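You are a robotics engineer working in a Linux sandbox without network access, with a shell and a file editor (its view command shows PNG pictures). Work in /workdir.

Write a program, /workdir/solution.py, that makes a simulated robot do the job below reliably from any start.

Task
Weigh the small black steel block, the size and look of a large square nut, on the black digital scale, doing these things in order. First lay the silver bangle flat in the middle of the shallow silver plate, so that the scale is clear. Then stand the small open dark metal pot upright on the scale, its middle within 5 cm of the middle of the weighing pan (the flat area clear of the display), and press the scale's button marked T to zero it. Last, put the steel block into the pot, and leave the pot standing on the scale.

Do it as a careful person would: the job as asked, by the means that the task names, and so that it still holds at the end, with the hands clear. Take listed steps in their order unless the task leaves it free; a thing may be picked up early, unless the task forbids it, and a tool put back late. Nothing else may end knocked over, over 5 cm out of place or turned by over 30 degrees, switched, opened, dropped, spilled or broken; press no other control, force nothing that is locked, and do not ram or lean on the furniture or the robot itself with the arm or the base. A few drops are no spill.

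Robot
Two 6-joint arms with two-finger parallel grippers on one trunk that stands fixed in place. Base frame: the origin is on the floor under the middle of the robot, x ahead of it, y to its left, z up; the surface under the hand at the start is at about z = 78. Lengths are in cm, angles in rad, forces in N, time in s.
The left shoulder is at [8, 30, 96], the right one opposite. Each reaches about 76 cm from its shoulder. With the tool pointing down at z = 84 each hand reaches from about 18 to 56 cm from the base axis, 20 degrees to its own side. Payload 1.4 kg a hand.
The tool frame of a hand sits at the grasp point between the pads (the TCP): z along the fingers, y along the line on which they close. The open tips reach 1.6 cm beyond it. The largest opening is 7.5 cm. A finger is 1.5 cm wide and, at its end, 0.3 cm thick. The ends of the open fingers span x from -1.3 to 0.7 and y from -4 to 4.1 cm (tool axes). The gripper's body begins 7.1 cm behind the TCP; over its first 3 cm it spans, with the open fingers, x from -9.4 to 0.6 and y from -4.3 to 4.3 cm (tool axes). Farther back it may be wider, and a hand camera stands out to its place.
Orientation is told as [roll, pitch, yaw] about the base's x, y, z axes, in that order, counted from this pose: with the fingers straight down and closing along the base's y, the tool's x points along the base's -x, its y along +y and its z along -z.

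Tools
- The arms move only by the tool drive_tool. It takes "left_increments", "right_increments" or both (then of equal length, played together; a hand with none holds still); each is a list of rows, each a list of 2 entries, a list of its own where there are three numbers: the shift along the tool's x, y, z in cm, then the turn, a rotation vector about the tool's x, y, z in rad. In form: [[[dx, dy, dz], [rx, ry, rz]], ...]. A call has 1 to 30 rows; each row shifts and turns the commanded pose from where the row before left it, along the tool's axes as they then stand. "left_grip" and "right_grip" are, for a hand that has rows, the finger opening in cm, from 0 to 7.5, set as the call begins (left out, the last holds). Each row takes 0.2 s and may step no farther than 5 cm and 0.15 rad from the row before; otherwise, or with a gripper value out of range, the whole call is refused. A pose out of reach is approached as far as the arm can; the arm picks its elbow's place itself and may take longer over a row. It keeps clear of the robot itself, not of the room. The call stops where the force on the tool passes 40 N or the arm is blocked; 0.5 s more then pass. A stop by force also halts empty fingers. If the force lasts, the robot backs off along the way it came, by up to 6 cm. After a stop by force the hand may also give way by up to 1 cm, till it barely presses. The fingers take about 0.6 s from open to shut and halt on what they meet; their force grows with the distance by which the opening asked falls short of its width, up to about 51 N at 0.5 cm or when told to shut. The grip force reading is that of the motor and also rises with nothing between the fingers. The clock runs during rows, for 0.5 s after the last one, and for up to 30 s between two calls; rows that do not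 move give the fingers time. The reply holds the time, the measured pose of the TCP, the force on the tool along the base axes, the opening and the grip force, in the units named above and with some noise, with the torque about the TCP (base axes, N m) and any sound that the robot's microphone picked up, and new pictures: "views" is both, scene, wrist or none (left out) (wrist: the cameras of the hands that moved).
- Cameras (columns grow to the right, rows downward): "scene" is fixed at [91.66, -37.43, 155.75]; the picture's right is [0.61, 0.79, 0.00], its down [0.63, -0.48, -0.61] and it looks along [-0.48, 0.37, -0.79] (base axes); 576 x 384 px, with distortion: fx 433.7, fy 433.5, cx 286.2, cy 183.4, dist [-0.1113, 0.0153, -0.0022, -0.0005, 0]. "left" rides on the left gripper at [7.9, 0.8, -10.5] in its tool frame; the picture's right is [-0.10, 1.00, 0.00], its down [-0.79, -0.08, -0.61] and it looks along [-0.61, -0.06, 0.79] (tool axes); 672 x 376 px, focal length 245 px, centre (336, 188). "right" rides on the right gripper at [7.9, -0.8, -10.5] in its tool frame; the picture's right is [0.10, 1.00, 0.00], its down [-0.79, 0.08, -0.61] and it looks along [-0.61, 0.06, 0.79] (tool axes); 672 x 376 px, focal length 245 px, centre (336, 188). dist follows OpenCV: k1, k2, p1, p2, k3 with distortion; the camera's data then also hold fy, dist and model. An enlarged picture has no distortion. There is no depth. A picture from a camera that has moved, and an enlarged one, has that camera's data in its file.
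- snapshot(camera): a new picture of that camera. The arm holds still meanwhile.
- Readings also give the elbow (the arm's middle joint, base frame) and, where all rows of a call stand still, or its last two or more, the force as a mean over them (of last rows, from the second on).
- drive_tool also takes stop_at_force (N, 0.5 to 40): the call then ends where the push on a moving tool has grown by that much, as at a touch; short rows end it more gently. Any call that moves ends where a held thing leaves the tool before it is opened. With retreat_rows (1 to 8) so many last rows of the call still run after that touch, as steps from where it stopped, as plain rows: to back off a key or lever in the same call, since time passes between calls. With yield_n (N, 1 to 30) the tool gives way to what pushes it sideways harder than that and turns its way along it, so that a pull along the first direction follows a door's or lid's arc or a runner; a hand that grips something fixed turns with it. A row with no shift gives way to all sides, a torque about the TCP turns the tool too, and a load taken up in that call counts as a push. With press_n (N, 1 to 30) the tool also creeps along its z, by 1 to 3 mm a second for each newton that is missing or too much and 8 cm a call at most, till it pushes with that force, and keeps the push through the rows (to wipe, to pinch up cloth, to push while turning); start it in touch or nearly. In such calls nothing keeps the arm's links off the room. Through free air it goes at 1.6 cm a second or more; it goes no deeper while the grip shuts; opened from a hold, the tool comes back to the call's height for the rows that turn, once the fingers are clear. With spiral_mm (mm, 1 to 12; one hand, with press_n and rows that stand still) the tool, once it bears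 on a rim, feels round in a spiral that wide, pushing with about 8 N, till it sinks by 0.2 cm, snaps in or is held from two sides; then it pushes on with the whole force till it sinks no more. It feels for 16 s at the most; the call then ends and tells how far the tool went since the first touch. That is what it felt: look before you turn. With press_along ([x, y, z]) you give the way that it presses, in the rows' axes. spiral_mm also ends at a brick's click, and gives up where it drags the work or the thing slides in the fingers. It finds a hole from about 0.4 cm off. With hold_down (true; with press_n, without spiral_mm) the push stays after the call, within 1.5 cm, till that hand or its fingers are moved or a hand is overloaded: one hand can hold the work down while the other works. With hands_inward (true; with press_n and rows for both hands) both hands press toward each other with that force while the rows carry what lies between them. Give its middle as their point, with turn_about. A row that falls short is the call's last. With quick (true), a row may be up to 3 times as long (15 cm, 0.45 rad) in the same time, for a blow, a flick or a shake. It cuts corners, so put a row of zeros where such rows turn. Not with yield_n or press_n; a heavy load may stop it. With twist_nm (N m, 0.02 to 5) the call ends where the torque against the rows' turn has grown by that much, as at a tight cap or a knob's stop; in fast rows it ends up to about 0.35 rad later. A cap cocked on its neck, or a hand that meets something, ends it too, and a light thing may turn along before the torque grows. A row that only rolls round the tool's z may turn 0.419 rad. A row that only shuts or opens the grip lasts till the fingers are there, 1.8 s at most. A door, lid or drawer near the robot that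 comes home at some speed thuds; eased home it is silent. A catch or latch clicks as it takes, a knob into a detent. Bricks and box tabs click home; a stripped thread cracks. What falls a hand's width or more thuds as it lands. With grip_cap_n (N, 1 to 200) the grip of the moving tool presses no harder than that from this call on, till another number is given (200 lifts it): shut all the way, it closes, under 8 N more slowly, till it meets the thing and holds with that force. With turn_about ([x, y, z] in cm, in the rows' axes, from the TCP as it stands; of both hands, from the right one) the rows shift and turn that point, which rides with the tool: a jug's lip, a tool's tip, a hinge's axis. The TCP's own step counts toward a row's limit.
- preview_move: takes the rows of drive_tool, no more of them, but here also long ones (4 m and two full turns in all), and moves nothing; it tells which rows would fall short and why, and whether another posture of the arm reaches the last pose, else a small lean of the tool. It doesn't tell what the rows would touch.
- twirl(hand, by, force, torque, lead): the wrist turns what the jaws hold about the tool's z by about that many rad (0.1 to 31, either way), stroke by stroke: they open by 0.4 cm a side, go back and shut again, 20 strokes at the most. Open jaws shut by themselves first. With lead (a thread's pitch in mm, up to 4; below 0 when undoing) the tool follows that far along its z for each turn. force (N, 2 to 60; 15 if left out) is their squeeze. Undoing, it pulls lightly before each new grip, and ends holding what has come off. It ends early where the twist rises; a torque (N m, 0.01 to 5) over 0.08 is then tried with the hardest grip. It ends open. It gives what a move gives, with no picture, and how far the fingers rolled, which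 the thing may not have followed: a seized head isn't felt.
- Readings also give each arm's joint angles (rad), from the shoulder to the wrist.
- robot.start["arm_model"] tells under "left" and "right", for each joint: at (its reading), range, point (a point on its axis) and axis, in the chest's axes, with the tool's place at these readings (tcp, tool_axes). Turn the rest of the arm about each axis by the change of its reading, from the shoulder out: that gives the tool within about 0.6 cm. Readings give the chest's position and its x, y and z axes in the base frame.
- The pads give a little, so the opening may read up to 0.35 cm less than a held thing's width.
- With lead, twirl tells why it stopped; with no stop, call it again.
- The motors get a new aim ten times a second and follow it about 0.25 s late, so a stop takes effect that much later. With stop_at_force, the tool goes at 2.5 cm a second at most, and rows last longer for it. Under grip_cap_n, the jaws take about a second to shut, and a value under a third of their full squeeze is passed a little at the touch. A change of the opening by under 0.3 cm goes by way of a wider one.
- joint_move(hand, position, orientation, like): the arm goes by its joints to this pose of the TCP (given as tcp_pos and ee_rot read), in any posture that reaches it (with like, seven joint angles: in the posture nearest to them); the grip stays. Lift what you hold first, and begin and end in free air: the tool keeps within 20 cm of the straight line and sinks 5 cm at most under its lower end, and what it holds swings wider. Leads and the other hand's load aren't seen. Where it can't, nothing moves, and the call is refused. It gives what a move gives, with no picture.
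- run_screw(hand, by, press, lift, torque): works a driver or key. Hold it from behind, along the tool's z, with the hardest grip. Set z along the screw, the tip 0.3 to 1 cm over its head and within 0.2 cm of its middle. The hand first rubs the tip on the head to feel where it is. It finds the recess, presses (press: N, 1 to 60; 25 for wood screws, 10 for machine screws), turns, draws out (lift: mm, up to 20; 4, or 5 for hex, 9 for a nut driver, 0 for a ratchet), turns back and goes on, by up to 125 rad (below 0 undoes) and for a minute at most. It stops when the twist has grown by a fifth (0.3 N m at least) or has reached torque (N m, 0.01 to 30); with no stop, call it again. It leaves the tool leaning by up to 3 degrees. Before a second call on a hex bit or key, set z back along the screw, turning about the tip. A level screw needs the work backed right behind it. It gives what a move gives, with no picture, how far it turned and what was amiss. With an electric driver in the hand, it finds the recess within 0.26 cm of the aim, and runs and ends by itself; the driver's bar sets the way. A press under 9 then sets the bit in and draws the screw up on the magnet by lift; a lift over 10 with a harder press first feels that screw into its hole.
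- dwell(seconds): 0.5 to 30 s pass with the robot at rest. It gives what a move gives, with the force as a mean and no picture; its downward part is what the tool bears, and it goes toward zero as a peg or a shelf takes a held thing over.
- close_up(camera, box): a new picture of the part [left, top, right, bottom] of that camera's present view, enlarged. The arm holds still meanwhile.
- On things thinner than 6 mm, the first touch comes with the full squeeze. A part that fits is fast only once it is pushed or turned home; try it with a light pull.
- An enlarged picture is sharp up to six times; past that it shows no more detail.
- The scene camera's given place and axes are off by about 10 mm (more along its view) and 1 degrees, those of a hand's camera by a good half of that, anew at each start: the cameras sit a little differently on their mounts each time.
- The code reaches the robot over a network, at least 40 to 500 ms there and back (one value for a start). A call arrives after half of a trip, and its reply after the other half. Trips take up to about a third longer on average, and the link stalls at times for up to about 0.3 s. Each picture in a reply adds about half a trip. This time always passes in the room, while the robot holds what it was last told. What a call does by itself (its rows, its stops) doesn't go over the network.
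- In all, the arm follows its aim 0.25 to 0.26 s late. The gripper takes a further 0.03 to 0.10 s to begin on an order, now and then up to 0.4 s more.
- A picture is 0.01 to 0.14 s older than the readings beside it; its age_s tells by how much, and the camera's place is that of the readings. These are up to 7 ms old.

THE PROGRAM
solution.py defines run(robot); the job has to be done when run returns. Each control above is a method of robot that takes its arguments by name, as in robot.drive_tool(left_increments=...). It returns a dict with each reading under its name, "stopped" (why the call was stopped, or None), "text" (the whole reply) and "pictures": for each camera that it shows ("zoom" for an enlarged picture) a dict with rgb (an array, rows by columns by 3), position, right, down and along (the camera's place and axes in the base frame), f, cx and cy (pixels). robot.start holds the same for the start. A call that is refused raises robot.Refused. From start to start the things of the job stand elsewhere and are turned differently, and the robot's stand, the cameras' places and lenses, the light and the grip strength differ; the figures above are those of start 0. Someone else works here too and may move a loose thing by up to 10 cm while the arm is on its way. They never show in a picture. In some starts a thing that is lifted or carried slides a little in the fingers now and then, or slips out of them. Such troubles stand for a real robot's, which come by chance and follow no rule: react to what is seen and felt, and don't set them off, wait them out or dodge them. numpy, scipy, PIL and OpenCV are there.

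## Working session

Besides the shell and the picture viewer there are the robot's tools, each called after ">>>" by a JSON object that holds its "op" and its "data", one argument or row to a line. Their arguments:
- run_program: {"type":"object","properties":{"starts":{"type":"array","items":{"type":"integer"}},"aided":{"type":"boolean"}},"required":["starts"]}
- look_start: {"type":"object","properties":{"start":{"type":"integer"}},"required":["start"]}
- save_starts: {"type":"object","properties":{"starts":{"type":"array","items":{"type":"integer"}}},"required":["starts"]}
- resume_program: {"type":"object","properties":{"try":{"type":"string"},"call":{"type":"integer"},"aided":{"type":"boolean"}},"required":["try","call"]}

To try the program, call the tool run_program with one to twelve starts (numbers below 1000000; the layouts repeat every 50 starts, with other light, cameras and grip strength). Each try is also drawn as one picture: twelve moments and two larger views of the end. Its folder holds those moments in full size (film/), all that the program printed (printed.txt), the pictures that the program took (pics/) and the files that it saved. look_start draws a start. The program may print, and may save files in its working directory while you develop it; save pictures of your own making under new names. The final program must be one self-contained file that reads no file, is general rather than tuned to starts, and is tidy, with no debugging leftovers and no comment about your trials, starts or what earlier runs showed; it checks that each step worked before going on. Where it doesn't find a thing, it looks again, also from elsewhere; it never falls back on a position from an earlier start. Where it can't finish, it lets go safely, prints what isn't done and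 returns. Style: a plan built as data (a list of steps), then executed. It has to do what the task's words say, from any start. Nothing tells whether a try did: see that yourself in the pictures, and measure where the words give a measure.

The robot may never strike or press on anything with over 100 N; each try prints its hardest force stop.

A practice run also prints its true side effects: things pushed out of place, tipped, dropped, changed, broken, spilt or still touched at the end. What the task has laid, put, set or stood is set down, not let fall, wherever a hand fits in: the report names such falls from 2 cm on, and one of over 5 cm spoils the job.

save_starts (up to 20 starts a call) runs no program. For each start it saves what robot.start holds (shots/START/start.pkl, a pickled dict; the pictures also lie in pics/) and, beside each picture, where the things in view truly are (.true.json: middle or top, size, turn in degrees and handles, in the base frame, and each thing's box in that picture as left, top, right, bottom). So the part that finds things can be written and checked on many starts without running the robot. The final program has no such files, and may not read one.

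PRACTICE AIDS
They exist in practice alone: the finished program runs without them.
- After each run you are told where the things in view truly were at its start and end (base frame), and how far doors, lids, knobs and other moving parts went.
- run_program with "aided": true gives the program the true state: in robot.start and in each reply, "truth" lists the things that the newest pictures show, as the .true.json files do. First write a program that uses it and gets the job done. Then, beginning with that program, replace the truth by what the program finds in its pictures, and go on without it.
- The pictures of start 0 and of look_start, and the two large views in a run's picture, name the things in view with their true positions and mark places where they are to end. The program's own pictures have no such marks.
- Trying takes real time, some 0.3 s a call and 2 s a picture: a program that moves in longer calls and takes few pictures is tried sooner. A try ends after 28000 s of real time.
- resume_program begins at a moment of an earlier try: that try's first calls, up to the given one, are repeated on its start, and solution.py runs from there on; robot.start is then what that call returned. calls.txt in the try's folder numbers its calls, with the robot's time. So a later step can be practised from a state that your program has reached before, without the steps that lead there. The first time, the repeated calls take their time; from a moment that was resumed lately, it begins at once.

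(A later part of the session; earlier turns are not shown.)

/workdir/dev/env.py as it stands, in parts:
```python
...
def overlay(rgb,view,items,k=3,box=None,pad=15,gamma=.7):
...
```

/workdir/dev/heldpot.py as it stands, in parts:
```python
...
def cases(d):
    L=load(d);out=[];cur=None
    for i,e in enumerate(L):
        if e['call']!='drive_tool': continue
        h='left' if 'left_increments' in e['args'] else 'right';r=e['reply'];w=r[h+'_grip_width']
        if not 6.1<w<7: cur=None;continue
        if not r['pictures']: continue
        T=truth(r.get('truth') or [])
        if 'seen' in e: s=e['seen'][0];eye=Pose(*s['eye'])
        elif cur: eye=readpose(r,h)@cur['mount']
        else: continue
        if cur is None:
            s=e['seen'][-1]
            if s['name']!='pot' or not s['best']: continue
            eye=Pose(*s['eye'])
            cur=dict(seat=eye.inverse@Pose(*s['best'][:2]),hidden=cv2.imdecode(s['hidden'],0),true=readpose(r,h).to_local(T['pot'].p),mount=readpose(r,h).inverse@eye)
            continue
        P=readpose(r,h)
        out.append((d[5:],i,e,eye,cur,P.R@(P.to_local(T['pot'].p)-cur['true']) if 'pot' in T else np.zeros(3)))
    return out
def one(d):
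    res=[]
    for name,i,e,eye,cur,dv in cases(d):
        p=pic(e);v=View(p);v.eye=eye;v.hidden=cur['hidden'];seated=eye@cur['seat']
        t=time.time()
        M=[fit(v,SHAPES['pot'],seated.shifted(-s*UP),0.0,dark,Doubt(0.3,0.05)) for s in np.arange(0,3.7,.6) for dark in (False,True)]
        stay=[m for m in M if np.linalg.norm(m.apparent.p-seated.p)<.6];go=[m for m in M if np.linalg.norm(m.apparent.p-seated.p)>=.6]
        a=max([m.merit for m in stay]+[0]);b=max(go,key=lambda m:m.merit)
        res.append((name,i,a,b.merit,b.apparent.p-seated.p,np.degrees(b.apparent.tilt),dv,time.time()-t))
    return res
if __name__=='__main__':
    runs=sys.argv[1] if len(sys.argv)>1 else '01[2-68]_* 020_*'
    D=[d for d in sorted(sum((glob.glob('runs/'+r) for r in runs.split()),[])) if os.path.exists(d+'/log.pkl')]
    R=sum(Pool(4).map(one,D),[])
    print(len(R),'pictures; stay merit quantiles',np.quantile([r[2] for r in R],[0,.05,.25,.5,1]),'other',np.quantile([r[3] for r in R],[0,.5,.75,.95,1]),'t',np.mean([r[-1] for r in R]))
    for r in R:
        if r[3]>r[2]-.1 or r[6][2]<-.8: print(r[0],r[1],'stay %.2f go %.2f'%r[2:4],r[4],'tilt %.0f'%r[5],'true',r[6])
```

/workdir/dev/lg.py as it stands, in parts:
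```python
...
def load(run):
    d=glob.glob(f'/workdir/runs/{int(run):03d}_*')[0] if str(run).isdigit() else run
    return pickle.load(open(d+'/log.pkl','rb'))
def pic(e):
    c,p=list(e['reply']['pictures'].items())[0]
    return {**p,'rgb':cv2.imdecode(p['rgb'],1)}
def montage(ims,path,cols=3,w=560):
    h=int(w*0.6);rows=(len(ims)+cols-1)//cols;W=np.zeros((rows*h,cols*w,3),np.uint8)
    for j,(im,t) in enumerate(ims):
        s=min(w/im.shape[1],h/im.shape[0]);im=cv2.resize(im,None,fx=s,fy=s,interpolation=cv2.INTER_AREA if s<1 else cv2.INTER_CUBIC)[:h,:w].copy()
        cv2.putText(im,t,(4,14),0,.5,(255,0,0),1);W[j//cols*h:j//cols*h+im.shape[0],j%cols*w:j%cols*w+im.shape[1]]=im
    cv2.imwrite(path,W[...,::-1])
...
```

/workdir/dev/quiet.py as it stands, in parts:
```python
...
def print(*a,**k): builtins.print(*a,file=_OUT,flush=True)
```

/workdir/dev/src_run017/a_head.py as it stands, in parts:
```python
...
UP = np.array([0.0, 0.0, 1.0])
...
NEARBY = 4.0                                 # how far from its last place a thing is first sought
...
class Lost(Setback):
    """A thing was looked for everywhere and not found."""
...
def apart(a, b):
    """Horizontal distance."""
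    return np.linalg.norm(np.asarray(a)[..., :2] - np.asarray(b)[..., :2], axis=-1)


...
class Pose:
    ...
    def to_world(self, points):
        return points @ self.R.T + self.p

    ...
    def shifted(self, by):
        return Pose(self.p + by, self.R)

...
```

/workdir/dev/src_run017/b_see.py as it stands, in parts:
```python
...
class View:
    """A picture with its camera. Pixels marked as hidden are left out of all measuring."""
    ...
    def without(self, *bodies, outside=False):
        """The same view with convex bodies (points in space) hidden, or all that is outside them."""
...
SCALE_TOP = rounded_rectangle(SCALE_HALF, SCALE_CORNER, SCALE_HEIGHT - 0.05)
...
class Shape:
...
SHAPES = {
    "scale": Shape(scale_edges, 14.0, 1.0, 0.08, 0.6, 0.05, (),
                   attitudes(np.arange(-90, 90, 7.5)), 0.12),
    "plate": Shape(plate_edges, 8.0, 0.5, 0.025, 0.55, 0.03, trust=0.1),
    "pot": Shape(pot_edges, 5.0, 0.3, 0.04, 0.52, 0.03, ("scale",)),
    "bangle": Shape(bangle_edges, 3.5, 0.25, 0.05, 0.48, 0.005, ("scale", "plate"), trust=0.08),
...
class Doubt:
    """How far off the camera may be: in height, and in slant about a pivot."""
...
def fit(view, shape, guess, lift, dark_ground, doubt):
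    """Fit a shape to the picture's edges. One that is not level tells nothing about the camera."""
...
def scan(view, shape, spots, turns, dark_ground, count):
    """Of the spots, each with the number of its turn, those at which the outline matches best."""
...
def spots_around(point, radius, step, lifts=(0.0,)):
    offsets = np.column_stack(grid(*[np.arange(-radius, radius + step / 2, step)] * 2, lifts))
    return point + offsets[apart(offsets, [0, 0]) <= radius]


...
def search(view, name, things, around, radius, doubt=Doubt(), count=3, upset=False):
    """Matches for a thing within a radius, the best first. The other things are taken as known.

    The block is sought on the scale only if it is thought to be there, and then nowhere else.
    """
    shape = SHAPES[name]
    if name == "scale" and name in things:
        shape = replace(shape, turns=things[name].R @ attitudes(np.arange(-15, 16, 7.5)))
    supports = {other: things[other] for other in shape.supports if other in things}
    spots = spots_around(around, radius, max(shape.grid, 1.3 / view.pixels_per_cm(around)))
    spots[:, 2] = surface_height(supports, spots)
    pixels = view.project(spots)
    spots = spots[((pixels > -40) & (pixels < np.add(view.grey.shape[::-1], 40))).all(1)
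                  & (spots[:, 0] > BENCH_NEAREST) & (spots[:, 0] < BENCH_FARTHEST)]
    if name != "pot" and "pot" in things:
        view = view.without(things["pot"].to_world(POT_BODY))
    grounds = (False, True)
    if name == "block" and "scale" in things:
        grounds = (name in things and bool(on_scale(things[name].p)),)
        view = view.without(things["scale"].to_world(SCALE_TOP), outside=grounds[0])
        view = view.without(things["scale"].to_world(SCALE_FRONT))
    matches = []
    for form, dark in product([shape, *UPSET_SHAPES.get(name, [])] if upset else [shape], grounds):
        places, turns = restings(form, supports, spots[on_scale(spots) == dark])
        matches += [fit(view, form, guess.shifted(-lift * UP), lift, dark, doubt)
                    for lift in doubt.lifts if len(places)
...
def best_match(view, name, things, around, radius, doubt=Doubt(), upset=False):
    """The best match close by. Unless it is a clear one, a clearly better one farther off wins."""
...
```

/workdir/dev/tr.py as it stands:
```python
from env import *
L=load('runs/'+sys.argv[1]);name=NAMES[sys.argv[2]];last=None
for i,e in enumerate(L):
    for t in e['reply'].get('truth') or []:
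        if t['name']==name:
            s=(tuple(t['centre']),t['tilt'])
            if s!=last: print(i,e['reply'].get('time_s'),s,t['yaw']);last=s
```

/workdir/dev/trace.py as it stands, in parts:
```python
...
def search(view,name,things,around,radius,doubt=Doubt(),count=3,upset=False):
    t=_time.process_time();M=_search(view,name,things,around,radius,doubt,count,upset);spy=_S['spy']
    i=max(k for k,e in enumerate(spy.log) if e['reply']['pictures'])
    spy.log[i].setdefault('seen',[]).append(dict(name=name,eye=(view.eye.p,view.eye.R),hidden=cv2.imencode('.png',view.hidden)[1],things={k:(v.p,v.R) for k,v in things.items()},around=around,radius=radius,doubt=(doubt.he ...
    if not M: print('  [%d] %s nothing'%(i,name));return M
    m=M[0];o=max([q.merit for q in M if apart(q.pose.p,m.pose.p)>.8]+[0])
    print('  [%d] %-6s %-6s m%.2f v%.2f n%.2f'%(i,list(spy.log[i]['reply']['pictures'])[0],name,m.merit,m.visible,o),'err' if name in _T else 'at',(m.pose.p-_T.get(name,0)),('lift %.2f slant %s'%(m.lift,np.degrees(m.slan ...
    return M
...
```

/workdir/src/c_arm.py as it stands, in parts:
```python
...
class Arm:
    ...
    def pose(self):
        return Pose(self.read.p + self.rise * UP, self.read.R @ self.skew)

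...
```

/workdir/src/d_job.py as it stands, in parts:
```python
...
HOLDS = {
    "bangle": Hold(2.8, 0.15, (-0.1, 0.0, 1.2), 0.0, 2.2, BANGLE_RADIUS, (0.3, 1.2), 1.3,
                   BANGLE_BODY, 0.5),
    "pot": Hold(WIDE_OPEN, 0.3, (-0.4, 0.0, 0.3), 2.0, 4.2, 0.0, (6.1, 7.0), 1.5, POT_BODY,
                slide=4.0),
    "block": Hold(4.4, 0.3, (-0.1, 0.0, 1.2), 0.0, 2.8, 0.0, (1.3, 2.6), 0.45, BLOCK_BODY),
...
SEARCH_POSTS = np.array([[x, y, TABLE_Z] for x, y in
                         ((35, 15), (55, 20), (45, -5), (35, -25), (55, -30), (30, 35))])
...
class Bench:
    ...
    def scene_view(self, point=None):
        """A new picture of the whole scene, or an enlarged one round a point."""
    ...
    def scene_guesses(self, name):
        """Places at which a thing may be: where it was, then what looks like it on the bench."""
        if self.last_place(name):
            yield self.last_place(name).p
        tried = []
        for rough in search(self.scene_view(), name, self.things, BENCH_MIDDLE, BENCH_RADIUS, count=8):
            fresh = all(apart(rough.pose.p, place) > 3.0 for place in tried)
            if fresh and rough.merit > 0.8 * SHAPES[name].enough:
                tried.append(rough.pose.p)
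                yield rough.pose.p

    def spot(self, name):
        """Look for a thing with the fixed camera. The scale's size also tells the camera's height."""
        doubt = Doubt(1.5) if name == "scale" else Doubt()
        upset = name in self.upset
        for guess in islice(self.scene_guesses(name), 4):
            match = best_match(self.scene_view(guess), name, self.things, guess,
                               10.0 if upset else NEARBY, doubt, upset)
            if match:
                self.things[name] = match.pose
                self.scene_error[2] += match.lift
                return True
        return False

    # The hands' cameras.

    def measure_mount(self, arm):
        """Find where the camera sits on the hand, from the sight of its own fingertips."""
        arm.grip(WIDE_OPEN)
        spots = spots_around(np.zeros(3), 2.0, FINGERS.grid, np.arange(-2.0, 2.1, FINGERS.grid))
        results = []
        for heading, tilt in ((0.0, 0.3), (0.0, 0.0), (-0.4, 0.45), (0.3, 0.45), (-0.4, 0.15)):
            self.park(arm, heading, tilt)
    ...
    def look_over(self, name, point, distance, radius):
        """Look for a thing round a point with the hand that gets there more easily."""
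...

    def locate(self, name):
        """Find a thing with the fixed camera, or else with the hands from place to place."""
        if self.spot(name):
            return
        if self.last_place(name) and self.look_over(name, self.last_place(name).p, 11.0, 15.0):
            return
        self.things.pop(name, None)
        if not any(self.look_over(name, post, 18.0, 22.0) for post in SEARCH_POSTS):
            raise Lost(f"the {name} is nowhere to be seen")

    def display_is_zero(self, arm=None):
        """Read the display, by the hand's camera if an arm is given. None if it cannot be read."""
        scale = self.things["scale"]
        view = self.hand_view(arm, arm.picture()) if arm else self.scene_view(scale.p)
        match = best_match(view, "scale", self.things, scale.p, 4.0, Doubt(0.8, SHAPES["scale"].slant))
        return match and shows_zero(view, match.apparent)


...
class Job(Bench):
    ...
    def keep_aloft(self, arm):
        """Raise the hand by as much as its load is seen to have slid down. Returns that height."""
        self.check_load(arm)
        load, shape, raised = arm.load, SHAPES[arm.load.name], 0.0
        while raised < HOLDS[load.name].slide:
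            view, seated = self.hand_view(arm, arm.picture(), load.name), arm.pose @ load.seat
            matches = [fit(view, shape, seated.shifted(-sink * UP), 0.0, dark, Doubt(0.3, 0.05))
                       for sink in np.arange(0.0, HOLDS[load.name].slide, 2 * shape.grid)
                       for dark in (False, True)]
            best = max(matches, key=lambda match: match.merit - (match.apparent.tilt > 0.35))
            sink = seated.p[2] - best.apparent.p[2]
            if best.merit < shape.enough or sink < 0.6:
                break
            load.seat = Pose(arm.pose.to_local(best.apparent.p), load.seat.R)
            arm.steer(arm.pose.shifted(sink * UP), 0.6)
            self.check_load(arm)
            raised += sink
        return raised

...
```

View /workdir/runs/021_start277/pics/000_scene.png

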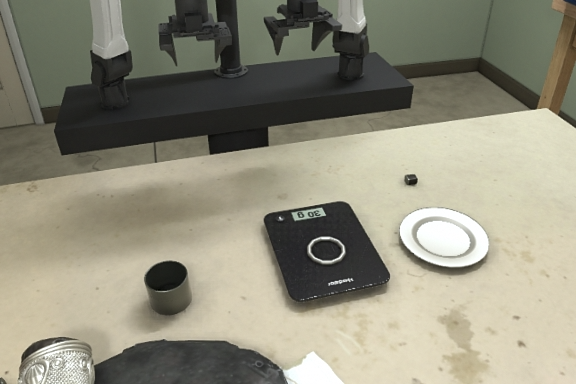

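```bash
cd /workdir && python3 dev/seen.py 21_277:4,5,6,15,27,101 full && python3 - <<'P'
import sys;sys.path.insert(0,'/workdir/dev')
from env import *
L=load('runs/021_start277')
for i in (3,4,5,6,98,100,101):
    s=L[i]['seen'][-1];p=pic(L[i]);print(i,s['name'],'eye',s['eye'][0],'given',p['position'],'apparent',s['best'][0],'%.2f'%s['best'][2],s['doubt'][:2])
P
```

```text
3 scale eye [116.53 -14.54 136.95] given [116.53 -14.54 136.95] apparent [57.02  7.95 78.  ] 0.93 (0.001, 0.001)
4 scale eye [116.53 -14.54 136.95] given [116.53 -14.54 136.95] apparent [56.2   8.31 77.35] 0.92 (1.5, 0.001)
5 plate eye [116.53 -14.54 137.6 ] given [116.53 -14.54 136.95] apparent [59.73 30.46 78.  ] 0.91 (0.001, 0.001)
6 plate eye [116.53 -14.54 137.6 ] given [116.53 -14.54 136.95] apparent [59.88 30.43 78.  ] 0.51 (0.001, 0.001)
98 scale eye [120.19 -18.36 137.6 ] given [116.53 -14.54 136.95] apparent [59.76  4.52 77.92] 0.92 (1.5, 0.001)
100 plate eye [120.19 -18.36 137.68] given [116.53 -14.54 136.95] apparent [63.31 26.7  78.  ] 0.90 (0.001, 0.001)
101 plate eye [120.19 -18.36 137.68] given [116.53 -14.54 136.95] apparent [63.47 26.68 78.  ] 0.49 (0.001, 0.001)
```

View /workdir/dev/w.png

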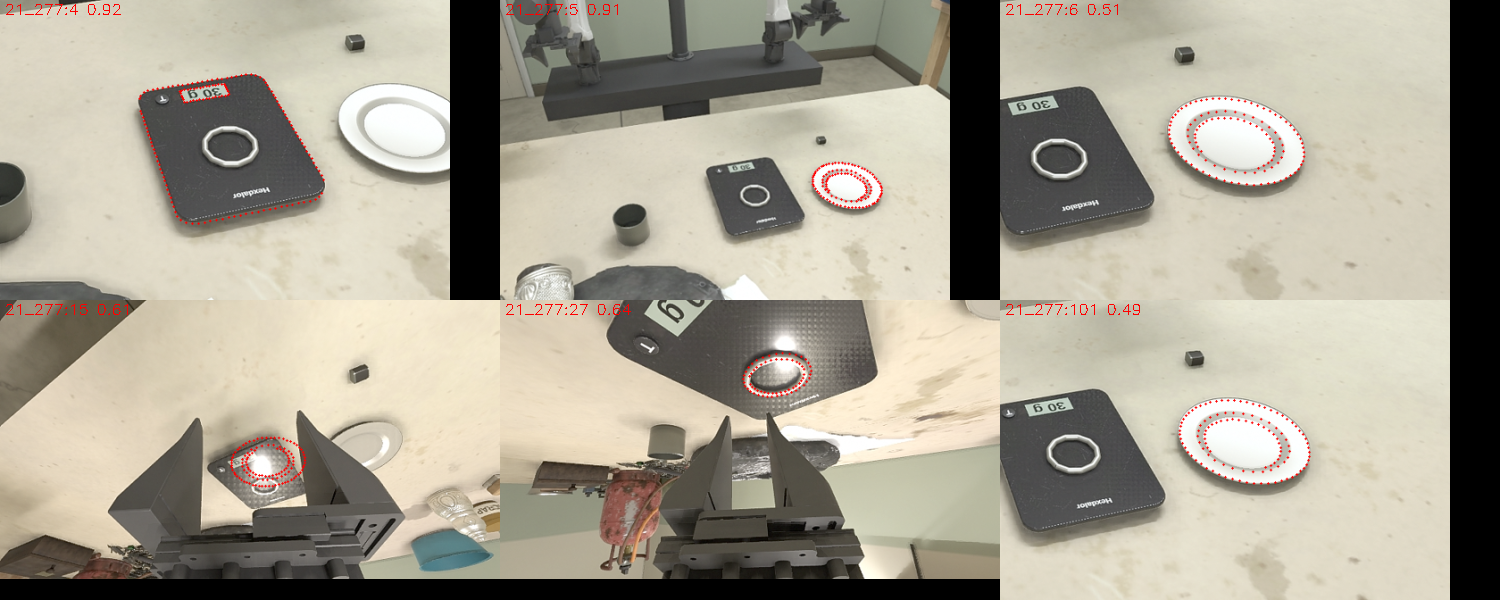

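```bash
cd /workdir; cat > dev/collect.py <<'P'
# collect all logged searches (runs 012+) into dev/searches.pkl
from env import *
import os
out=[]
for d in sorted(glob.glob('runs/01[2-68]_*')+glob.glob('runs/02*')):
    if not os.path.exists(d+'/log.pkl'): continue
    L=load(d);final={}
    for e in L:
        for s in e.get('seen',[]):
            for n,v in s['true'].items(): final.setdefault(n,v)
    for i,e in enumerate(L):
        done=set()
        for s in e.get('seen',[]):
            if s['name'] in done: continue
            done.add(s['name']);c=list(e['reply']['pictures'])[0]
            out.append(dict(run=d[5:],i=i,cam=c if c in('scene','zoom') else 'hand',pic=e['reply']['pictures'][c],truth=s['true'].get(s['name'],final.get(s['name'])),**s))
pickle.dump(out,open('dev/searches.pkl','wb'));print(len(out))
for n in SHAPES:
    for c in('scene','zoom','hand'):
        S=[s for s in out if s['name']==n and s['cam']==c and s['best'] and s['truth'] is not None]
        lim=lambda s:5.5 if s['i']<25 and c!='hand' else 2.5
        t=[s['best'][2] for s in S if apart(s['best'][0],s['truth'])<lim(s)];f=[s['best'][2] for s in S if apart(s['best'][0],s['truth'])>=lim(s)]
        print(n,c,'enough',SHAPES[n].enough,'true',len(t),np.quantile(t,[0,.01,.05,.25,.5]) if t else '','false',len(f),np.quantile(f,[.5,.9,1]) if f else '')
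P
python3 dev/collect.py
```

```text
4631
scale scene enough 0.6 true 69 [0.53 0.55 0.75 0.89 0.92] false 1 [0.53 0.53 0.53]
scale zoom enough 0.6 true 501 [0.49 0.51 0.77 0.9  0.93] false 5 [0.89 0.91 0.92]
scale hand enough 0.6 true 720 [0.37 0.5  0.64 0.84 0.89] false 5 [0.8  0.93 0.96]
plate scene enough 0.55 true 79 [0.64 0.64 0.65 0.91 0.96] false 0 
plate zoom enough 0.55 true 405 [0.41 0.46 0.51 0.79 0.88] false 20 [0.53 0.58 0.7 ]
plate hand enough 0.55 true 139 [0.67 0.7  0.74 0.81 0.83] false 25 [0.66 0.71 0.72]
pot scene enough 0.52 true 74 [0.53 0.55 0.78 0.86 0.92] false 11 [0.55 0.67 0.73]
pot zoom enough 0.52 true 423 [0.23 0.33 0.54 0.74 0.82] false 30 [0.44 0.71 0.8 ]
pot hand enough 0.52 true 428 [0.16 0.37 0.53 0.75 0.81] false 22 [0.34 0.47 0.59]
bangle scene enough 0.48 true 75 [0.46 0.49 0.67 0.98 0.99] false 2 [0.37 0.4  0.41]
bangle zoom enough 0.48 true 399 [0.52 0.6  0.68 0.82 0.87] false 16 [0.23 0.67 0.68]
bangle hand enough 0.48 true 345 [0.33 0.36 0.44 0.56 0.71] false 11 [0.56 0.72 0.96]
block scene enough 0.68 true 82 [0.59 0.59 0.79 0.94 0.98] false 16 [0.65 0.71 0.75]
block zoom enough 0.68 true 359 [0.49 0.6  0.67 0.81 0.9 ] false 49 [0.47 0.61 0.84]
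block hand enough 0.68 true 283 [0.04 0.27 0.43 0.72 0.8 ] false 36 [0.55 0.79 0.93]
```

```bash
cd /workdir && cat > dev/margins.py <<'P'
from env import *
A=pickle.load(open('dev/searches.pkl','rb'))
lim=lambda s:5.5 if s['i']<25 and s['cam']!='hand' else 2.5
from collections import defaultdict
low=defaultdict(list);fp=defaultdict(list)
for s in A:
    if not s['best'] or s['truth'] is None: continue
    ok=apart(s['best'][0],s['truth'])<lim(s);m=s['best'][2];en=SHAPES[s['name']].enough
    if ok and m<en and s['cam']!='scene': low[s['name'],s['cam'],s['run']].append('%d:%.2f'%(s['i'],m))
    if not ok and m>en and s['cam']!='scene': fp[s['name'],s['cam'],s['run']].append('%d:%.2f/%.0f'%(s['i'],m,apart(s['best'][0],s['truth'])))
for title,D in(('LOW',low),('FALSE',fp)):
    print(title)
    keys=sorted({k[:2] for k in D})
    for k in keys: print(' ',*k,' | '.join(r[2].replace('_start','_')+' '+','.join(v[:2])+('+%d'%(len(v)-2) if len(v)>2 else '') for r,v in D.items() if r[:2]==k))
P
python3 dev/margins.py
```

```text
LOW
  bangle hand 014_100 70:0.44,75:0.47+3 | 014_102 88:0.48 | 014_103 64:0.36,66:0.45+8 | 014_106 91:0.48 | 014_107 70:0.48,80:0.47+1 | 014_110 95:0.42 | 015_100 111:0.47 | 015_101 144:0.44 | 015_103 149:0.47,222:0.44 | 015_104 77:0.45,86:0.44+3 | 015_106 78:0.41,98:0.42 | 015_108 76:0.48,79:0.40+4 | 015_110 70:0.46,91:0.45 | 015_113 82:0.45 | 015_114 64:0.42,85:0.33 | 015_118 62:0.46,66:0.47+1 | 021_277 33:0.47
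  block hand 012_50 214:0.59 | 012_55 185:0.56,205:0.47 | 012_57 191:0.46 | 012_62 204:0.28,222:0.04 | 013_63 137:0.48 | 013_64 141:0.67,165:0.65+2 | 013_65 175:0.60,249:0.65+2 | 013_68 185:0.45,218:0.61+3 | 014_102 332:0.63 | 014_106 548:0.43 | 014_107 332:0.53,335:0.59+2 | 015_100 354:0.60,376:0.67 | 015_106 339:0.63 | 015_110 508:0.64,553:0.58+2 | 015_113 255:0.66,273:0.58+2 | 015_114 290:0.65 | 015_118 292:0.45,342:0.54 | 016_155 272:0.48,299:0.33 | 016_157 198:0.36 | 016_162 200:0.34,209:0.30+1 | 016_163 216:0.43 | 016_166 256:0.62 | 016_169 199:0.51 | 020_74 203:0.55 | 020_78 211:0.59 | 021_121 221:0.42 | 021_123 233:0.37 | 021_131 317:0.56 | 021_227 312:0.63
  block zoom 012_51 74:0.63,151:0.63 | 012_59 12:0.60,16:0.60+3 | 013_68 257:0.67 | 014_100 406:0.49 | 014_110 436:0.66,443:0.68 | 015_108 13:0.66,148:0.68+2 | 015_114 308:0.51 | 016_159 14:0.62,88:0.60+2 | 016_163 12:0.67
  plate zoom 016_155 6:0.48,80:0.42+9 | 016_157 132:0.50,134:0.46+2 | 021_227 147:0.55,240:0.49+2 | 021_277 6:0.51,101:0.49+3
  pot hand 012_58 86:0.16 | 014_114 188:0.46,223:0.41+4 | 014_118 173:0.38,175:0.43+8 | 015_104 279:0.39 | 015_110 205:0.51,282:0.41+1 | 021_123 83:0.27
  pot zoom 014_110 169:0.23 | 014_114 209:0.32,246:0.35+5 | 014_118 164:0.43 | 015_108 268:0.49,271:0.51+6 | 018_27 187:0.41,271:0.50+1 | 021_123 157:0.43
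  scale hand 013_64 260:0.48,286:0.57 | 013_66 213:0.45,240:0.49+1 | 013_68 280:0.46,313:0.54 | 014_106 215:0.51,282:0.48+2 | 014_110 406:0.47 | 015_110 215:0.58,224:0.56+4 | 015_114 229:0.58 | 020_127 229:0.60 | 020_227 139:0.37 | 021_130 131:0.59
  scale zoom 014_106 216:0.49,218:0.49+9
FALSE
  bangle hand 015_100 108:0.56/4 | 015_101 77:0.65/4,97:0.72/3 | 015_103 83:0.96/11 | 021_277 118:0.56/3,121:0.54/4+1
  bangle zoom 021_123 72:0.67/3,160:0.68/3+2
  block hand 012_54 178:0.70/4,206:0.70/3 | 012_60 180:0.70/3,194:0.79/3 | 013_68 311:0.74/3,313:0.93/3 | 014_110 330:0.81/3,333:0.75/3 | 015_110 501:0.82/3,504:0.79/3
  block zoom 021_123 73:0.84/3,161:0.84/3+1
  plate hand 015_103 89:0.56/4 | 021_277 27:0.62/22,33:0.62/22+20
  plate zoom 020_74 66:0.60/3 | 021_123 70:0.70/3,156:0.56/3+1 | 021_277 134:0.55/22,229:0.57/22
  pot hand 015_104 236:0.59/5
  pot zoom 015_100 232:0.69/4 | 021_123 71:0.80/3,159:0.73/4+2
  scale hand 015_104 399:0.80/3 | 015_110 560:0.89/3 | 016_153 226:0.67/4 | 021_123 18:0.96/3
  scale zoom 021_123 69:0.92/3,155:0.84/4+3
```

```bash
cd /workdir && head -22 runs/021_start123/out.txt | cut -c1-120; cat > dev/sv.py <<'P'
from env import *
A=pickle.load(open('dev/searches.pkl','rb'))
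def sview(s):
    p={**s['pic'],'rgb':cv2.imdecode(s['pic']['rgb'],1)};v=View(p);v.eye=Pose(*s['eye']);v.hidden=cv2.imdecode(s['hidden'],0)
    return p,v,{n:Pose(*q) for n,q in s['things'].items()}
def get(run,i,name): return [s for s in A if s['run'].replace('_start','_')==run and s['i']==i and s['name']==name][0]
P
python3 - <<'P'
import sys;sys.path.insert(0,'/workdir/dev')
from sv import *
ims=[]
for run,i in(('016_155',6),('016_155',80),('016_157',132),('021_227',240),('021_277',6),('020_74',66)):
    s=get(run,i,'plate');p,v,th=sview(s)
    ims.append((overlay(p['rgb'],v,[('plate',Pose(*s['best'][:2]),False)],pad=14,gamma=1.0),f'{run}:{i} {s["best"][2]:.2f}'))
montage(ims,'dev/w.png',3,520)
P
```

```text
  [3] scene  scale  m0.92 v1.00 n0.55 err [-1.44  2.09  0.  ]   
  [4] zoom   scale  m0.88 v1.00 n0.56 err [-1.92  0.22  0.  ]   
  [5] scene  plate  m0.87 v1.00 n0.57 err [-1.5   0.03  0.  ]   
  [6] zoom   plate  m0.87 v1.00 n0.27 err [-1.5   0.18  0.  ]   
  [7] scene  pot    m0.94 v1.00 n0.54 err [-1.99  0.42  0.05]   
  [8] zoom   pot    m0.81 v1.00 n0.32 err [-2.01  0.27  0.05]   
  [9] scene  bangle m0.95 v1.00 n0.45 err [-1.81  0.2   0.12]   
  [10] zoom   bangle m0.93 v1.00 n0.27 err [-1.83  0.09  0.12]   
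  [11] scene  block  m0.93 v1.00 n0.73 err [-1.7   0.23  0.  ]   
  [12] zoom   block  m0.84 v1.00 n0.39 err [-1.74 -0.08  0.  ]   
Step: lay the bangle flat in the middle of the plate
  mount left [  8.25   1.77 -10.54] calls 3
  [18] left   scale  m0.96 v0.88 n0.30 err [-0.85 -1.78  0.  ] lift 0.13 slant [-4.2 -2.3]  
  [22] left   scale  m0.93 v0.67 n0.41 err [-0.96 -1.87  0.  ] lift 0.32 slant [-0.3  0.2]  
  [22] left   bangle m0.86 v1.00 n0.33 err [-0.91 -1.86  0.12] lift 0.01 slant [ 0. -0.]  
  [26] left   scale  m0.89 v0.64 n0.44 err [-0.98 -1.89  0.  ] lift -0.02 slant [-0.1  0.1]  
  [26] left   bangle m0.76 v0.89 n0.30 err [-0.94 -1.87  0.12] lift 0.01 slant [ 0. -0.]  
  [26] left   bangle m0.76 v0.89 n0.30 err [-0.94 -1.87  0.12] lift 0.01 slant [ 0. -0.]  
  [41] feel True [ 0.03 -0.04  0.13] rise -0.45
   true bangle [40.6  -5.   79.68] -> [40.3  -5.6  79.78] tilt 0
  [42] grip left 0.65 tilt 10 r 50
  [43] left   bangle m0.75 v0.72 n0.30 err [-0.85 -1.61  0.02] lift -0.02 slant [0. 0.]  
```

View /workdir/dev/w.png

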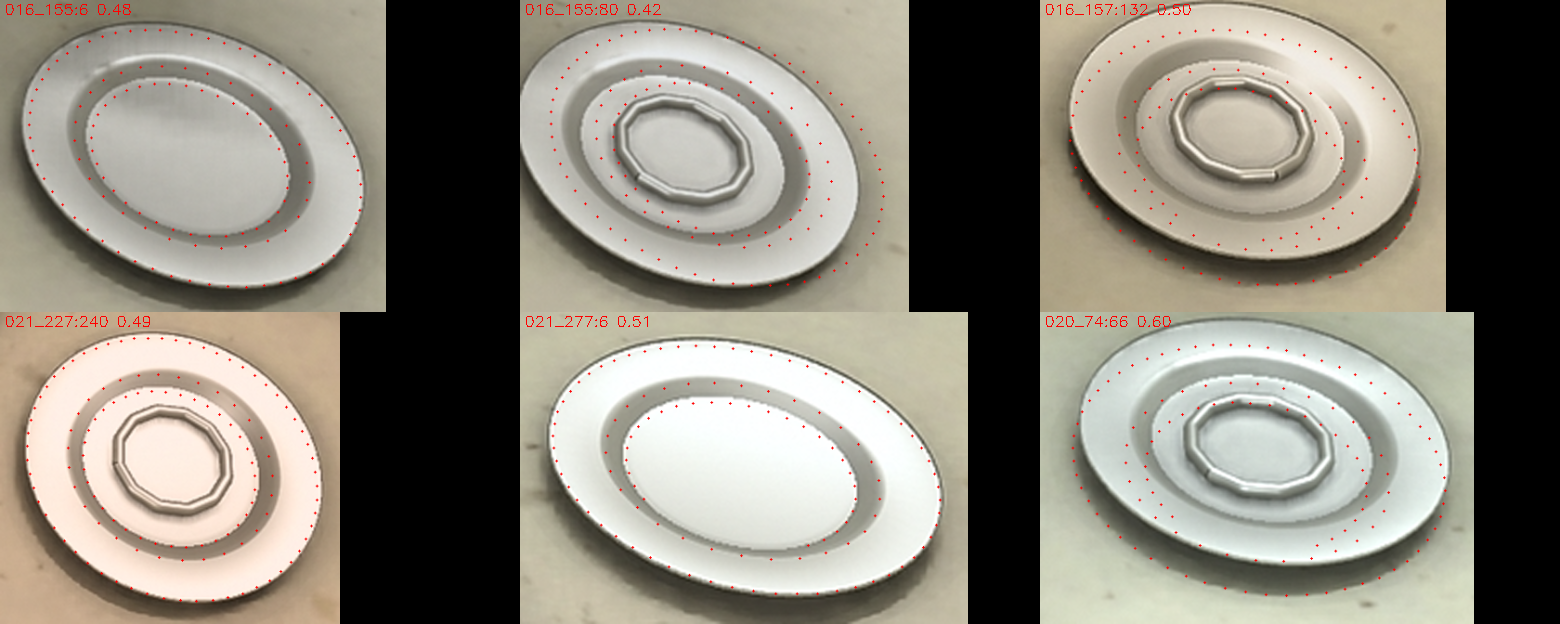

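```bash
cd /workdir && cat > dev/platetest.py <<'P'
from sv import *
from multiprocessing import Pool
name=sys.argv[1]
V={'now':Doubt(),'h.3':Doubt(.3),'h.8':Doubt(.8),'h.8s':Doubt(.8,.02)}
S=[s for s in A if s['name']==name and s['cam']=='zoom' and s['best'] and s['truth'] is not None and apart(s['around'],s['truth'])<5.5 and s['radius']<5]
if name!='plate': S=S[::2]
def ref(s):
    # error of the nearest other thing as seen by the same camera state
    other='bangle' if name=='plate' else 'scale'
    c=[q for q in A if q['run']==s['run'] and q['name']==other and q['cam']=='zoom' and q['best'] and abs(q['i']-s['i'])<6 and apart(q['truth'],s['truth'])<3 and np.allclose(q['eye'][0],s['eye'][0],atol=.2)]
    return c[0]['best'][0]-c[0]['truth'] if c else None
def one(s):
    p,v,th=sview(s);R={}
    if name=='plate' and 'scale' in th: v=v.without(th['scale'].to_world(SCALE_TOP))
    for k,d in V.items():
        t=time.time();M=search(v,name,th,s['around'],s['radius'],d)
        if not M: R[k]=(0,np.zeros(3),0,0);continue
        m=M[0];ray=m.apparent.p-v.eye.p;P=m.apparent.p-m.lift*ray/ray[2];R[k]=(m.merit,P-s['truth'],m.lift,time.time()-t)
    return R,ref(s)
R=Pool(4).map(one,S)
for k in V:
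    m=np.array([r[k][0] for r,_ in R]);e=np.array([apart(r[k][1],q) for r,q in R if q is not None])
    print(k,'merit',np.quantile(m,[0,.01,.05,.25,.5]),'rel err',len(e),np.quantile(e,[.5,.9,.99,1]),'lift',np.quantile([r[k][2] for r,_ in R],[0,.05,.5,.95,1]),'t %.2f'%np.mean([r[k][3] for r,_ in R]))
P
python3 dev/platetest.py plate; python3 dev/platetest.py pot
```

```text
now merit [0.41 0.46 0.5  0.78 0.88] rel err 288 [0.14 0.22 0.53 2.04] lift [-0. -0.  0.  0.  0.] t 0.15
h.3 merit [0.41 0.46 0.72 0.9  0.93] rel err 288 [0.13 0.2  0.64 2.05] lift [-0.38 -0.26  0.07  0.47  0.76] t 0.15
h.8 merit [0.81 0.83 0.89 0.93 0.95] rel err 288 [0.12 0.19 0.26 0.27] lift [-0.68 -0.51  0.24  1.09  1.68] t 0.73
h.8s merit [0.85 0.89 0.91 0.94 0.95] rel err 288 [0.13 0.21 0.33 0.4 ] lift [-0.66 -0.58  0.21  1.02  1.58] t 0.73
now merit [0.3  0.33 0.4  0.73 0.82] rel err 95 [0.17 0.34 0.67 0.69] lift [-0. -0.  0.  0.  0.] t 0.17
h.3 merit [0.3  0.33 0.41 0.74 0.84] rel err 95 [0.17 0.33 0.67 0.69] lift [-0.06 -0.03  0.08  0.23  0.27] t 0.16
h.8 merit [0.33 0.34 0.42 0.77 0.87] rel err 95 [0.16 0.36 0.7  0.71] lift [-0.46 -0.25  0.43  1.02  1.75] t 0.78
h.8s merit [0.33 0.33 0.42 0.78 0.88] rel err 95 [0.14 0.29 0.56 0.6 ] lift [-0.44 -0.26  0.44  0.99  1.43] t 0.78
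```

```bash
cd /workdir && python3 - <<'P'
def edit(p,*pairs):
    s=open(p).read()
    for old,new in pairs:
        assert s.count(old)==1,old
        s=s.replace(old,new)
    open(p,'w').write(s)
edit('src/b_see.py',
('''Shape(plate_edges, 8.0, 0.5, 0.025, 0.55, 0.03, trust=0.1)''','''Shape(plate_edges, 8.0, 0.5, 0.025, 0.66, 0.03, trust=0.16)'''),
('''    The block is sought on the scale only if it is thought to be there, and then nowhere else.
''','''    The scale's patterned top is easily mistaken for the block or the plate. These are sought on it
    only if they are thought to be there, and then nowhere else.
'''),
('''    if name == "block" and "scale" in things:''','''    if name in ("block", "plate") and "scale" in things:'''))
s=open('src/d_job.py').read()
old_spot=s[s.index('    def spot(self, name):'):s.index("    # The hands' cameras.")]
old_loc=s[s.index('    def locate(self, name):'):s.index('    def display_is_zero')]
edit('src/d_job.py',
(old_spot,'''    def spot(self, name):
        """Look for a thing with the fixed camera. The scale's size also tells the camera's height."""
        doubt = {"scale": Doubt(1.5), "plate": Doubt(0.8)}.get(name, Doubt())
        upset = name in self.upset
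        for guess in islice(self.scene_guesses(name), 4):
            view = self.scene_view(guess)
            match = best_match(view, name, self.things, guess, 10.0 if upset else NEARBY, doubt, upset)
            if match and name == "scale":
                self.things[name] = match.pose
                self.scene_error[2] += match.lift
            elif match:
                sight = match.apparent.p - view.eye.p
                self.things[name] = match.apparent.shifted(-match.lift * sight / sight[2])
            if match:
                return True
        return False

'''),
(old_loc,'''    def locate(self, name):
        """Find a thing with the fixed camera, or else with the hands: at likely places, then all over."""
        likely = islice(self.scene_guesses(name), 2)
        if self.spot(name) or any(self.look_over(name, place, 11.0, 15.0) for place in likely):
            return
        self.things.pop(name, None)
        if not any(self.look_over(name, post, 18.0, 22.0) for post in SEARCH_POSTS):
            raise Lost(f"the {name} is nowhere to be seen")

'''),
('rough.merit > 0.8 * SHAPES[name].enough','rough.merit > 0.75 * SHAPES[name].enough'))
P
cat > dev/handplate.py <<'P'
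from sv import *
from multiprocessing import Pool
S=[s for s in A if s['name']=='plate' and s['cam']=='hand' and s['best'] and s['truth'] is not None]
def one(s):
    p,v,th=sview(s);M=search(v,'plate',th,s['around'],max(s['radius'],13),Doubt(*s['doubt']))
    if not M: return s['run'],s['i'],0,0,0
    return s['run'],s['i'],M[0].merit,apart(M[0].pose.p,s['truth']),s['best'][2]
R=Pool(4).map(one,S)
print('true',np.quantile([r[2] for r in R if r[3]<2.6 and r[2]],[0,.01,.05,.25,.5]))
print([(r[0][4:],r[1],round(r[2],2),round(r[3])) for r in R if r[3]>=2.6 and r[2]>.4 or r[3]<2.6 and r[2]<.68])
P
python3 dev/handplate.py
```

```text
true [0.57 0.65 0.74 0.81 0.83]
[('start103', 89, np.float64(0.57), 2), ('start103', 94, np.float64(0.66), 17), ('start103', 196, np.float64(0.65), 1), ('start155', 15, np.float64(0.44), 31), ('start131', 54, np.float64(0.67), 1), ('start277', 118, np.float64(0.47), 24), ('start277', 121, np.float64(0.62), 35), ('start277', 144, np.float64(0.5), 36), ('start277', 147, np.float64(0.6), 37), ('start277', 176, np.float64(0.57), 35), ('start277', 246, np.float64(0.46), 34), ('start277', 249, np.float64(0.54), 5), ('start277', 253, np.float64(0.56), 27), ('start277', 338, np.float64(0.43), 23), ('start277', 351, np.float64(0.49), 35), ('start277', 354, np.float64(0.63), 40), ('start277', 357, np.float64(0.54), 34), ('start277', 361, np.float64(0.61), 39), ('start277', 380, np.float64(0.57), 29), ('start277', 470, np.float64(0.58), 38)]
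```

```bash
cd /workdir && sed -i 's/Shape(plate_edges, 8.0, 0.5, 0.025, 0.66, 0.03, trust=0.16)/Shape(plate_edges, 8.0, 0.5, 0.025, 0.7, 0.03, trust=0.2)/' src/b_see.py
for n in 120 121 130 131; do echo == $n; grep -E "aloft|SLID|Setback|true scale|grip right" runs/021_start$n/out.txt | cut -c1-100 | head -$([ $n = 131 ] && echo 24 || echo 10); done
```

```text
== 120
  [107] grip right 6.5 tilt 18 r 40
  [112] aloft raised 0.00  believed-true [0.12 0.05 0.09] true gap 1.2 
  [114] aloft raised 0.00  believed-true [0.06 0.28 0.08] true gap 2.7 
  [116] aloft raised 0.00  believed-true [0.06 0.23 0.1 ] true gap 3.2 
  [118] aloft raised 0.00  believed-true [0.03 0.31 0.19] true gap 1.7 
  [120] aloft raised 0.00  believed-true [0.02 0.35 0.27] true gap 1.7 
  [123] grip right 6.22 tilt 18 r 47
SLID gap -5.9 part 0.44 [43.4  -2.9  81.55] -> [42.5  -3.4  79.85] tilt 0 w 6.22
  [126] aloft raised 0.00  believed-true [1.34 1.31 2.4 ] true gap 0.0 
  [128] aloft raised 0.00  believed-true [1.31 1.4  2.48] true gap 0.0 
== 121
  [108] grip right 6.54 tilt 18 r 38
  [114] aloft raised 0.00  believed-true [-0.05  0.01  0.15] true gap 1.3 
  [117] grip right 6.43 tilt 16 r 37
SLID gap 10.5 part 0.00 [ 42.7  -22.1   79.55] -> [ 41.9  -22.3   78.05] tilt 0 w 6.43
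  [120] aloft raised 0.00  believed-true [0.77 0.38 1.71] true gap 0.8 
  [125] aloft raised 2.07  believed-true [ 0.74  0.52 -0.31] true gap 3.5 RAISED
  [127] aloft raised 0.00  believed-true [ 0.72  0.58 -0.38] true gap 3.0 
  [129] aloft raised 0.00  believed-true [ 0.66  0.63 -0.4 ] true gap 2.4 
  [131] aloft raised 0.00  believed-true [ 0.61  0.73 -0.31] true gap 2.2 
  [133] aloft raised 0.00  believed-true [ 0.46  0.82 -0.29] true gap 3.0 
== 130
  [104] grip right 6.53 tilt 39 r 63
  [110] aloft raised 0.00  believed-true [-0.06  0.44  0.21] true gap 0.8 
  [113] grip right 6.42 tilt 36 r 59
SLID gap 7.5 part 0.99 [ 64.3  -18.    78.65] -> [ 63.4  -18.1   78.05] tilt 0 w 6.42
  [118] aloft raised 0.80  believed-true [-0.08  0.62  0.13] true gap 1.2 RAISED
  [120] aloft raised 0.00  believed-true [-0.03  0.72  0.13] true gap 2.0 
  [122] aloft raised 0.00  believed-true [-0.07  0.86  0.1 ] true gap 2.0 
  [124] aloft raised 0.00  believed-true [-0.14  0.99  0.07] true gap 2.0 
  [126] aloft raised 0.00  believed-true [-0.22  1.08  0.05] true gap 1.8 
  [128] aloft raised 0.00  believed-true [-0.37  1.24  0.1 ] true gap 2.7 
== 131
  [136] grip right 6.55 tilt 42 r 48
  [142] aloft raised 0.00  believed-true [ 0.34 -0.12  0.03] true gap 1.2 
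  [144] aloft raised 0.00  believed-true [ 0.34 -0.18  0.09] true gap 2.5 
  [146] aloft raised 0.00  believed-true [ 0.31 -0.34  0.09] true gap 2.3 
Setback: right arm: stopped in row 10 (right hand): the held thing left the tool; the commanded pose
  [189] aloft raised 1.16  believed-true [ 0.03 -0.99  0.18] true gap 0.7 RAISED
  [191] aloft raised 0.00  believed-true [ 0.19 -0.73  0.07] true gap 3.8 
SLID gap 0.3 part 0.10 [52.3  -6.6  82.75] -> [52.1  -6.8  77.95] tilt 0 w 0.0
Setback: the pot has slipped from the fingers
   true scale [53.2  5.  78. ] -> [53.1  5.3 78.5] tilt 4
   true scale [53.1  5.3 78.5] -> [53.4  5.  78.7] tilt 6
   true scale [53.4  5.  78.7] -> [53.4  4.9 78. ] tilt 0
  [241] aloft raised 0.00  believed-true [ 0.45 -0.93  0.23] true gap 1.7 
  [243] aloft raised 0.00  believed-true [ 0.29 -0.66  0.07] true gap 2.2 
  [245] aloft raised 0.00  believed-true [ 0.32 -0.55  0.02] true gap 2.4 
  [247] aloft raised 0.00  believed-true [ 0.32 -0.46  0.07] true gap 2.7 
  [249] aloft raised 0.00  believed-true [ 0.22 -0.46  0.06] true gap 2.7 
```

```bash
cd /workdir && python3 - <<'P'
s=open('dev/heldpot.py').read()
s=s.replace("if not 6.1<w<7: cur=None;continue","if not 6.0<w<7.25: cur=None;continue")
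s=s[:s.index('def one(d):')]+'''def one(d):
    res=[];shape=SHAPES['pot']
    for name,i,e,eye,cur,dv in cases(d):
        p=pic(e);v=View(p);v.eye=eye;v.hidden=cur['hidden'];seated=eye@cur['seat'];row=[name,i,dv]
        for variant in (0,1):
            t=time.time()
            if variant==0: M=[fit(v,shape,seated.shifted(-s*UP),0.0,dark,Doubt(0.3,0.05)) for s in np.arange(0,4,.6) for dark in (False,True)]
            else:
                spots=spots_around(seated.p,2.1,shape.grid,np.arange(0,-4,-shape.grid))
                M=[fit(v,shape,g,0.0,dark,Doubt(0.3,0.05)) for dark in (False,True) for g in [seated,*scan(v,shape,spots,np.zeros(len(spots),int),dark,4)]]
            b=max(M,key=lambda m:m.merit-(m.apparent.tilt>.35))
            row.append((b.merit,b.apparent.p-seated.p,time.time()-t))
        res.append(row)
    return res
if __name__=='__main__':
    runs=sys.argv[1] if len(sys.argv)>1 else '01[2-68]_* 02*'
    D=[d for d in sorted(sum((glob.glob('runs/'+r) for r in runs.split()),[])) if os.path.exists(d+'/log.pkl')]
    R=sum(Pool(4).map(one,D),[]);print(len(R))
    for k in (3,4):
        sink=np.array([-r[k][1][2] if r[k][0]>.52 and r[k][1][2]<-.6 else 0 for r in R]);true=np.array([-r[2][2] for r in R])
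        print('variant',k-3,'t %.2f'%np.mean([r[k][2] for r in R]),'merit',np.quantile([r[k][0] for r in R],[0,.05,.25,.5]),'slid',(true>1.1).sum())
        for r,s,t in zip(R,sink,true):
            if abs(s-t)>.95 or (s>0 and t<.4): print('  ',r[0],r[1],'m %.2f'%r[k][0],r[k][1],'true',r[2])
'''
open('dev/heldpot.py','w').write(s)
P
python3 dev/heldpot.py
```

```text
175
variant 0 t 0.36 merit [0.4  0.47 0.72 0.77] slid 40
   021_start120 124 m 0.47 [-0.42 -0.53 -2.71] true [-1.33 -1.13 -2.46]
   021_start120 126 m 0.46 [-0.32 -0.09 -3.02] true [-1.29 -1.21 -2.45]
   021_start120 128 m 0.44 [ 0.2   0.39 -3.6 ] true [-1.25 -1.3  -2.53]
   021_start120 129 m 0.46 [-0.19 -0.31 -2.64] true [-1.25 -1.31 -2.53]
   021_start121 120 m 0.51 [-0.22 -0.07 -1.89] true [-0.83 -0.29 -1.65]
   021_start121 122 m 0.49 [ 0.13  0.06 -2.09] true [-0.74 -0.43 -1.6 ]
variant 1 t 0.46 merit [0.44 0.71 0.75 0.78] slid 40
```

```bash
cd /workdir && python3 - <<'P'
s=open('src/d_job.py').read()
old=s[s.index("            matches = [fit(view, shape, seated.shifted(-sink"):s.index("            best = max(matches, key=lambda match: match.merit - ")]
new='''            spots = spots_around(seated.p, 2.1, shape.grid, np.arange(0.0, -most, -shape.grid))
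            turns = np.zeros(len(spots), int)
            matches = [fit(view, shape, guess, 0.0, dark, Doubt(0.3, 0.05)) for dark in (False, True)
                       for guess in [seated, *scan(view, shape, spots, turns, dark, 4)]]
'''
s=s.replace(old,new)
old='''        load, shape, raised = arm.load, SHAPES[arm.load.name], 0.0
        while raised < HOLDS[load.name].slide:
'''
new='''        load, raised = arm.load, 0.0
        shape, most = SHAPES[load.name], HOLDS[load.name].slide
        while raised < most:
'''
assert old in s
s=s.replace(old,new)
open('src/d_job.py','w').write(s)
P
sed -n '/SLID/,/aloft/p' runs/021_start131/out.txt | grep -v -E "zoom|scene " | cut -c1-130; python3 dev/lg.py calls runs/021_start131 228 242 | cut -c1-150; python3 dev/tr.py 021_start131 scale;  python3 dev/tr.py 021_start131 pot | awk '$1>215 && $1<243'
```

```text
SLID gap 0.3 part 0.10 [52.3  -6.6  82.75] -> [52.1  -6.8  77.95] tilt 0 w 0.0
Setback: the pot has slipped from the fingers
Step: stand the pot on the middle of the weighing pan
  [207] left   pot    m0.82 v1.00 n0.42 err [-0.07 -1.28  0.05] lift -0.33 slant [-0.7  0.8] UP 0 2s 
  [213] left   pot    m0.80 v1.00 n0.54 err [ 0.19 -1.21  0.05] lift 0.01 slant [-0.2 -0.1] UP 0 2s 
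  [213] left   pot    m0.80 v1.00 n0.46 err [ 0.19 -1.21  0.05] lift 0.01 slant [-0.2 -0.1] UP 0 5s 
  [232] feel False [ 0.05  0.02 -0.13] rise -0.86
  [233] grip left 6.54 tilt 31 r 59
  [234] left   pot    m0.75 v0.56 n0.58 err [ 0.32 -0.86 -0.05] lift 0.01 slant [0.3 0.3] UP 0 0s 
   true scale [53.2  5.  78. ] -> [53.1  5.3 78.5] tilt 4
   true scale [53.1  5.3 78.5] -> [53.4  5.  78.7] tilt 6
   true scale [53.4  5.  78.7] -> [53.4  4.9 78. ] tilt 0
  [241] aloft raised 0.00  believed-true [ 0.45 -0.93  0.23] true gap 1.7 
228 l 320.3 2 sum [ 0.18 -0.01  0.24] p [52.0, -7.74, 83.69] F [-0.4, -0.3, 1.4] w 7.47 0.1  
229 l 321.2 2 sum [ 0.2  -0.01  0.23] p [52.0, -7.74, 83.48] F [-0.6, 0.0, 1.5] w 7.47 0.1  
230 l 322.2 2 sum [ 0.17 -0.    0.25] p [51.97, -7.7, 83.01] F [0.4, -1.2, 1.9] w 7.47 0.0  
231 l 323.2 2 sum [ 0.19 -0.02  0.24] p [52.03, -7.72, 82.88] F [0.1, -0.6, 1.7] w 7.47 0.1  
232 l 324.1 2 sum [ 0.17 -0.    0.25] p [51.96, -7.68, 82.41] F [-2.2, 2.2, 1.2] w 7.47 0.0  
233 l 325.9 4 sum [0. 0. 0.] p [52.02, -7.65, 82.36] F [-3.9, 2.6, 1.5] w 6.54 57.4  
234 l 326.7 1 sum [0. 0. 0.] p [52.02, -7.65, 82.36] F [-4.5, 2.7, 0.4] w 6.54 57.4  
235 preview_move {'left_increments': [[[-0.7808801600400054, 11.3229015277521 every row is in reach
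236 l 329.2 8 sum [-1.86  0.04 -2.73] p [51.32, -7.39, 83.18] F [-9.6, 8.0, -5.1] w 6.54 57.1  
237 l 331.3 8 sum [-2.    0.29 -1.62] p [51.14, -7.16, 84.37] F [0.8, -0.5, -5.1] w 6.54 57.5  
238 l 333.2 6 sum [-1.57  0.21 -0.41] p [51.88, -7.48, 84.98] F [12.3, -9.8, -3.3] w 6.54 57.3  
239 l 334.6 4 sum [-0.6  -0.02 -0.38] p [52.69, -7.96, 86.76] F [0.9, -1.9, -3.2] w 6.54 57.1  
240 l 336.1 5 sum [ 1.25 -0.21  0.37] p [52.2, -7.6, 86.02] F [0.3, -1.1, -3.3] w 6.54 57.7  
241 l 336.9 1 sum [0. 0. 0.] p [52.2, -7.6, 86.03] F [0.1, -1.9, -3.3] w 6.54 57.4  
0 0.0 ((53.2, 5.0, 78.9), 0) -90.0
237 331.3 ((53.1, 5.3, 79.4), 4) -91.0
238 333.2 ((53.4, 5.0, 79.6), 6) -89.0
239 334.6 ((53.4, 4.9, 78.9), 0) -89.0
233 325.9 ((52.0, -7.0, 80.8), 0) -131.0
236 329.2 ((51.2, -6.7, 81.5), 3) -132.0
237 331.3 ((51.0, -6.4, 82.6), 4) -132.0
238 333.2 ((51.7, -6.8, 83.1), 1) -131.0
239 334.6 ((52.6, -7.3, 84.9), 2) -131.0
240 336.1 ((52.1, -6.9, 84.2), 1) -131.0
242 339.7 ((52.4, -2.7, 84.8), 3) -128.0
```

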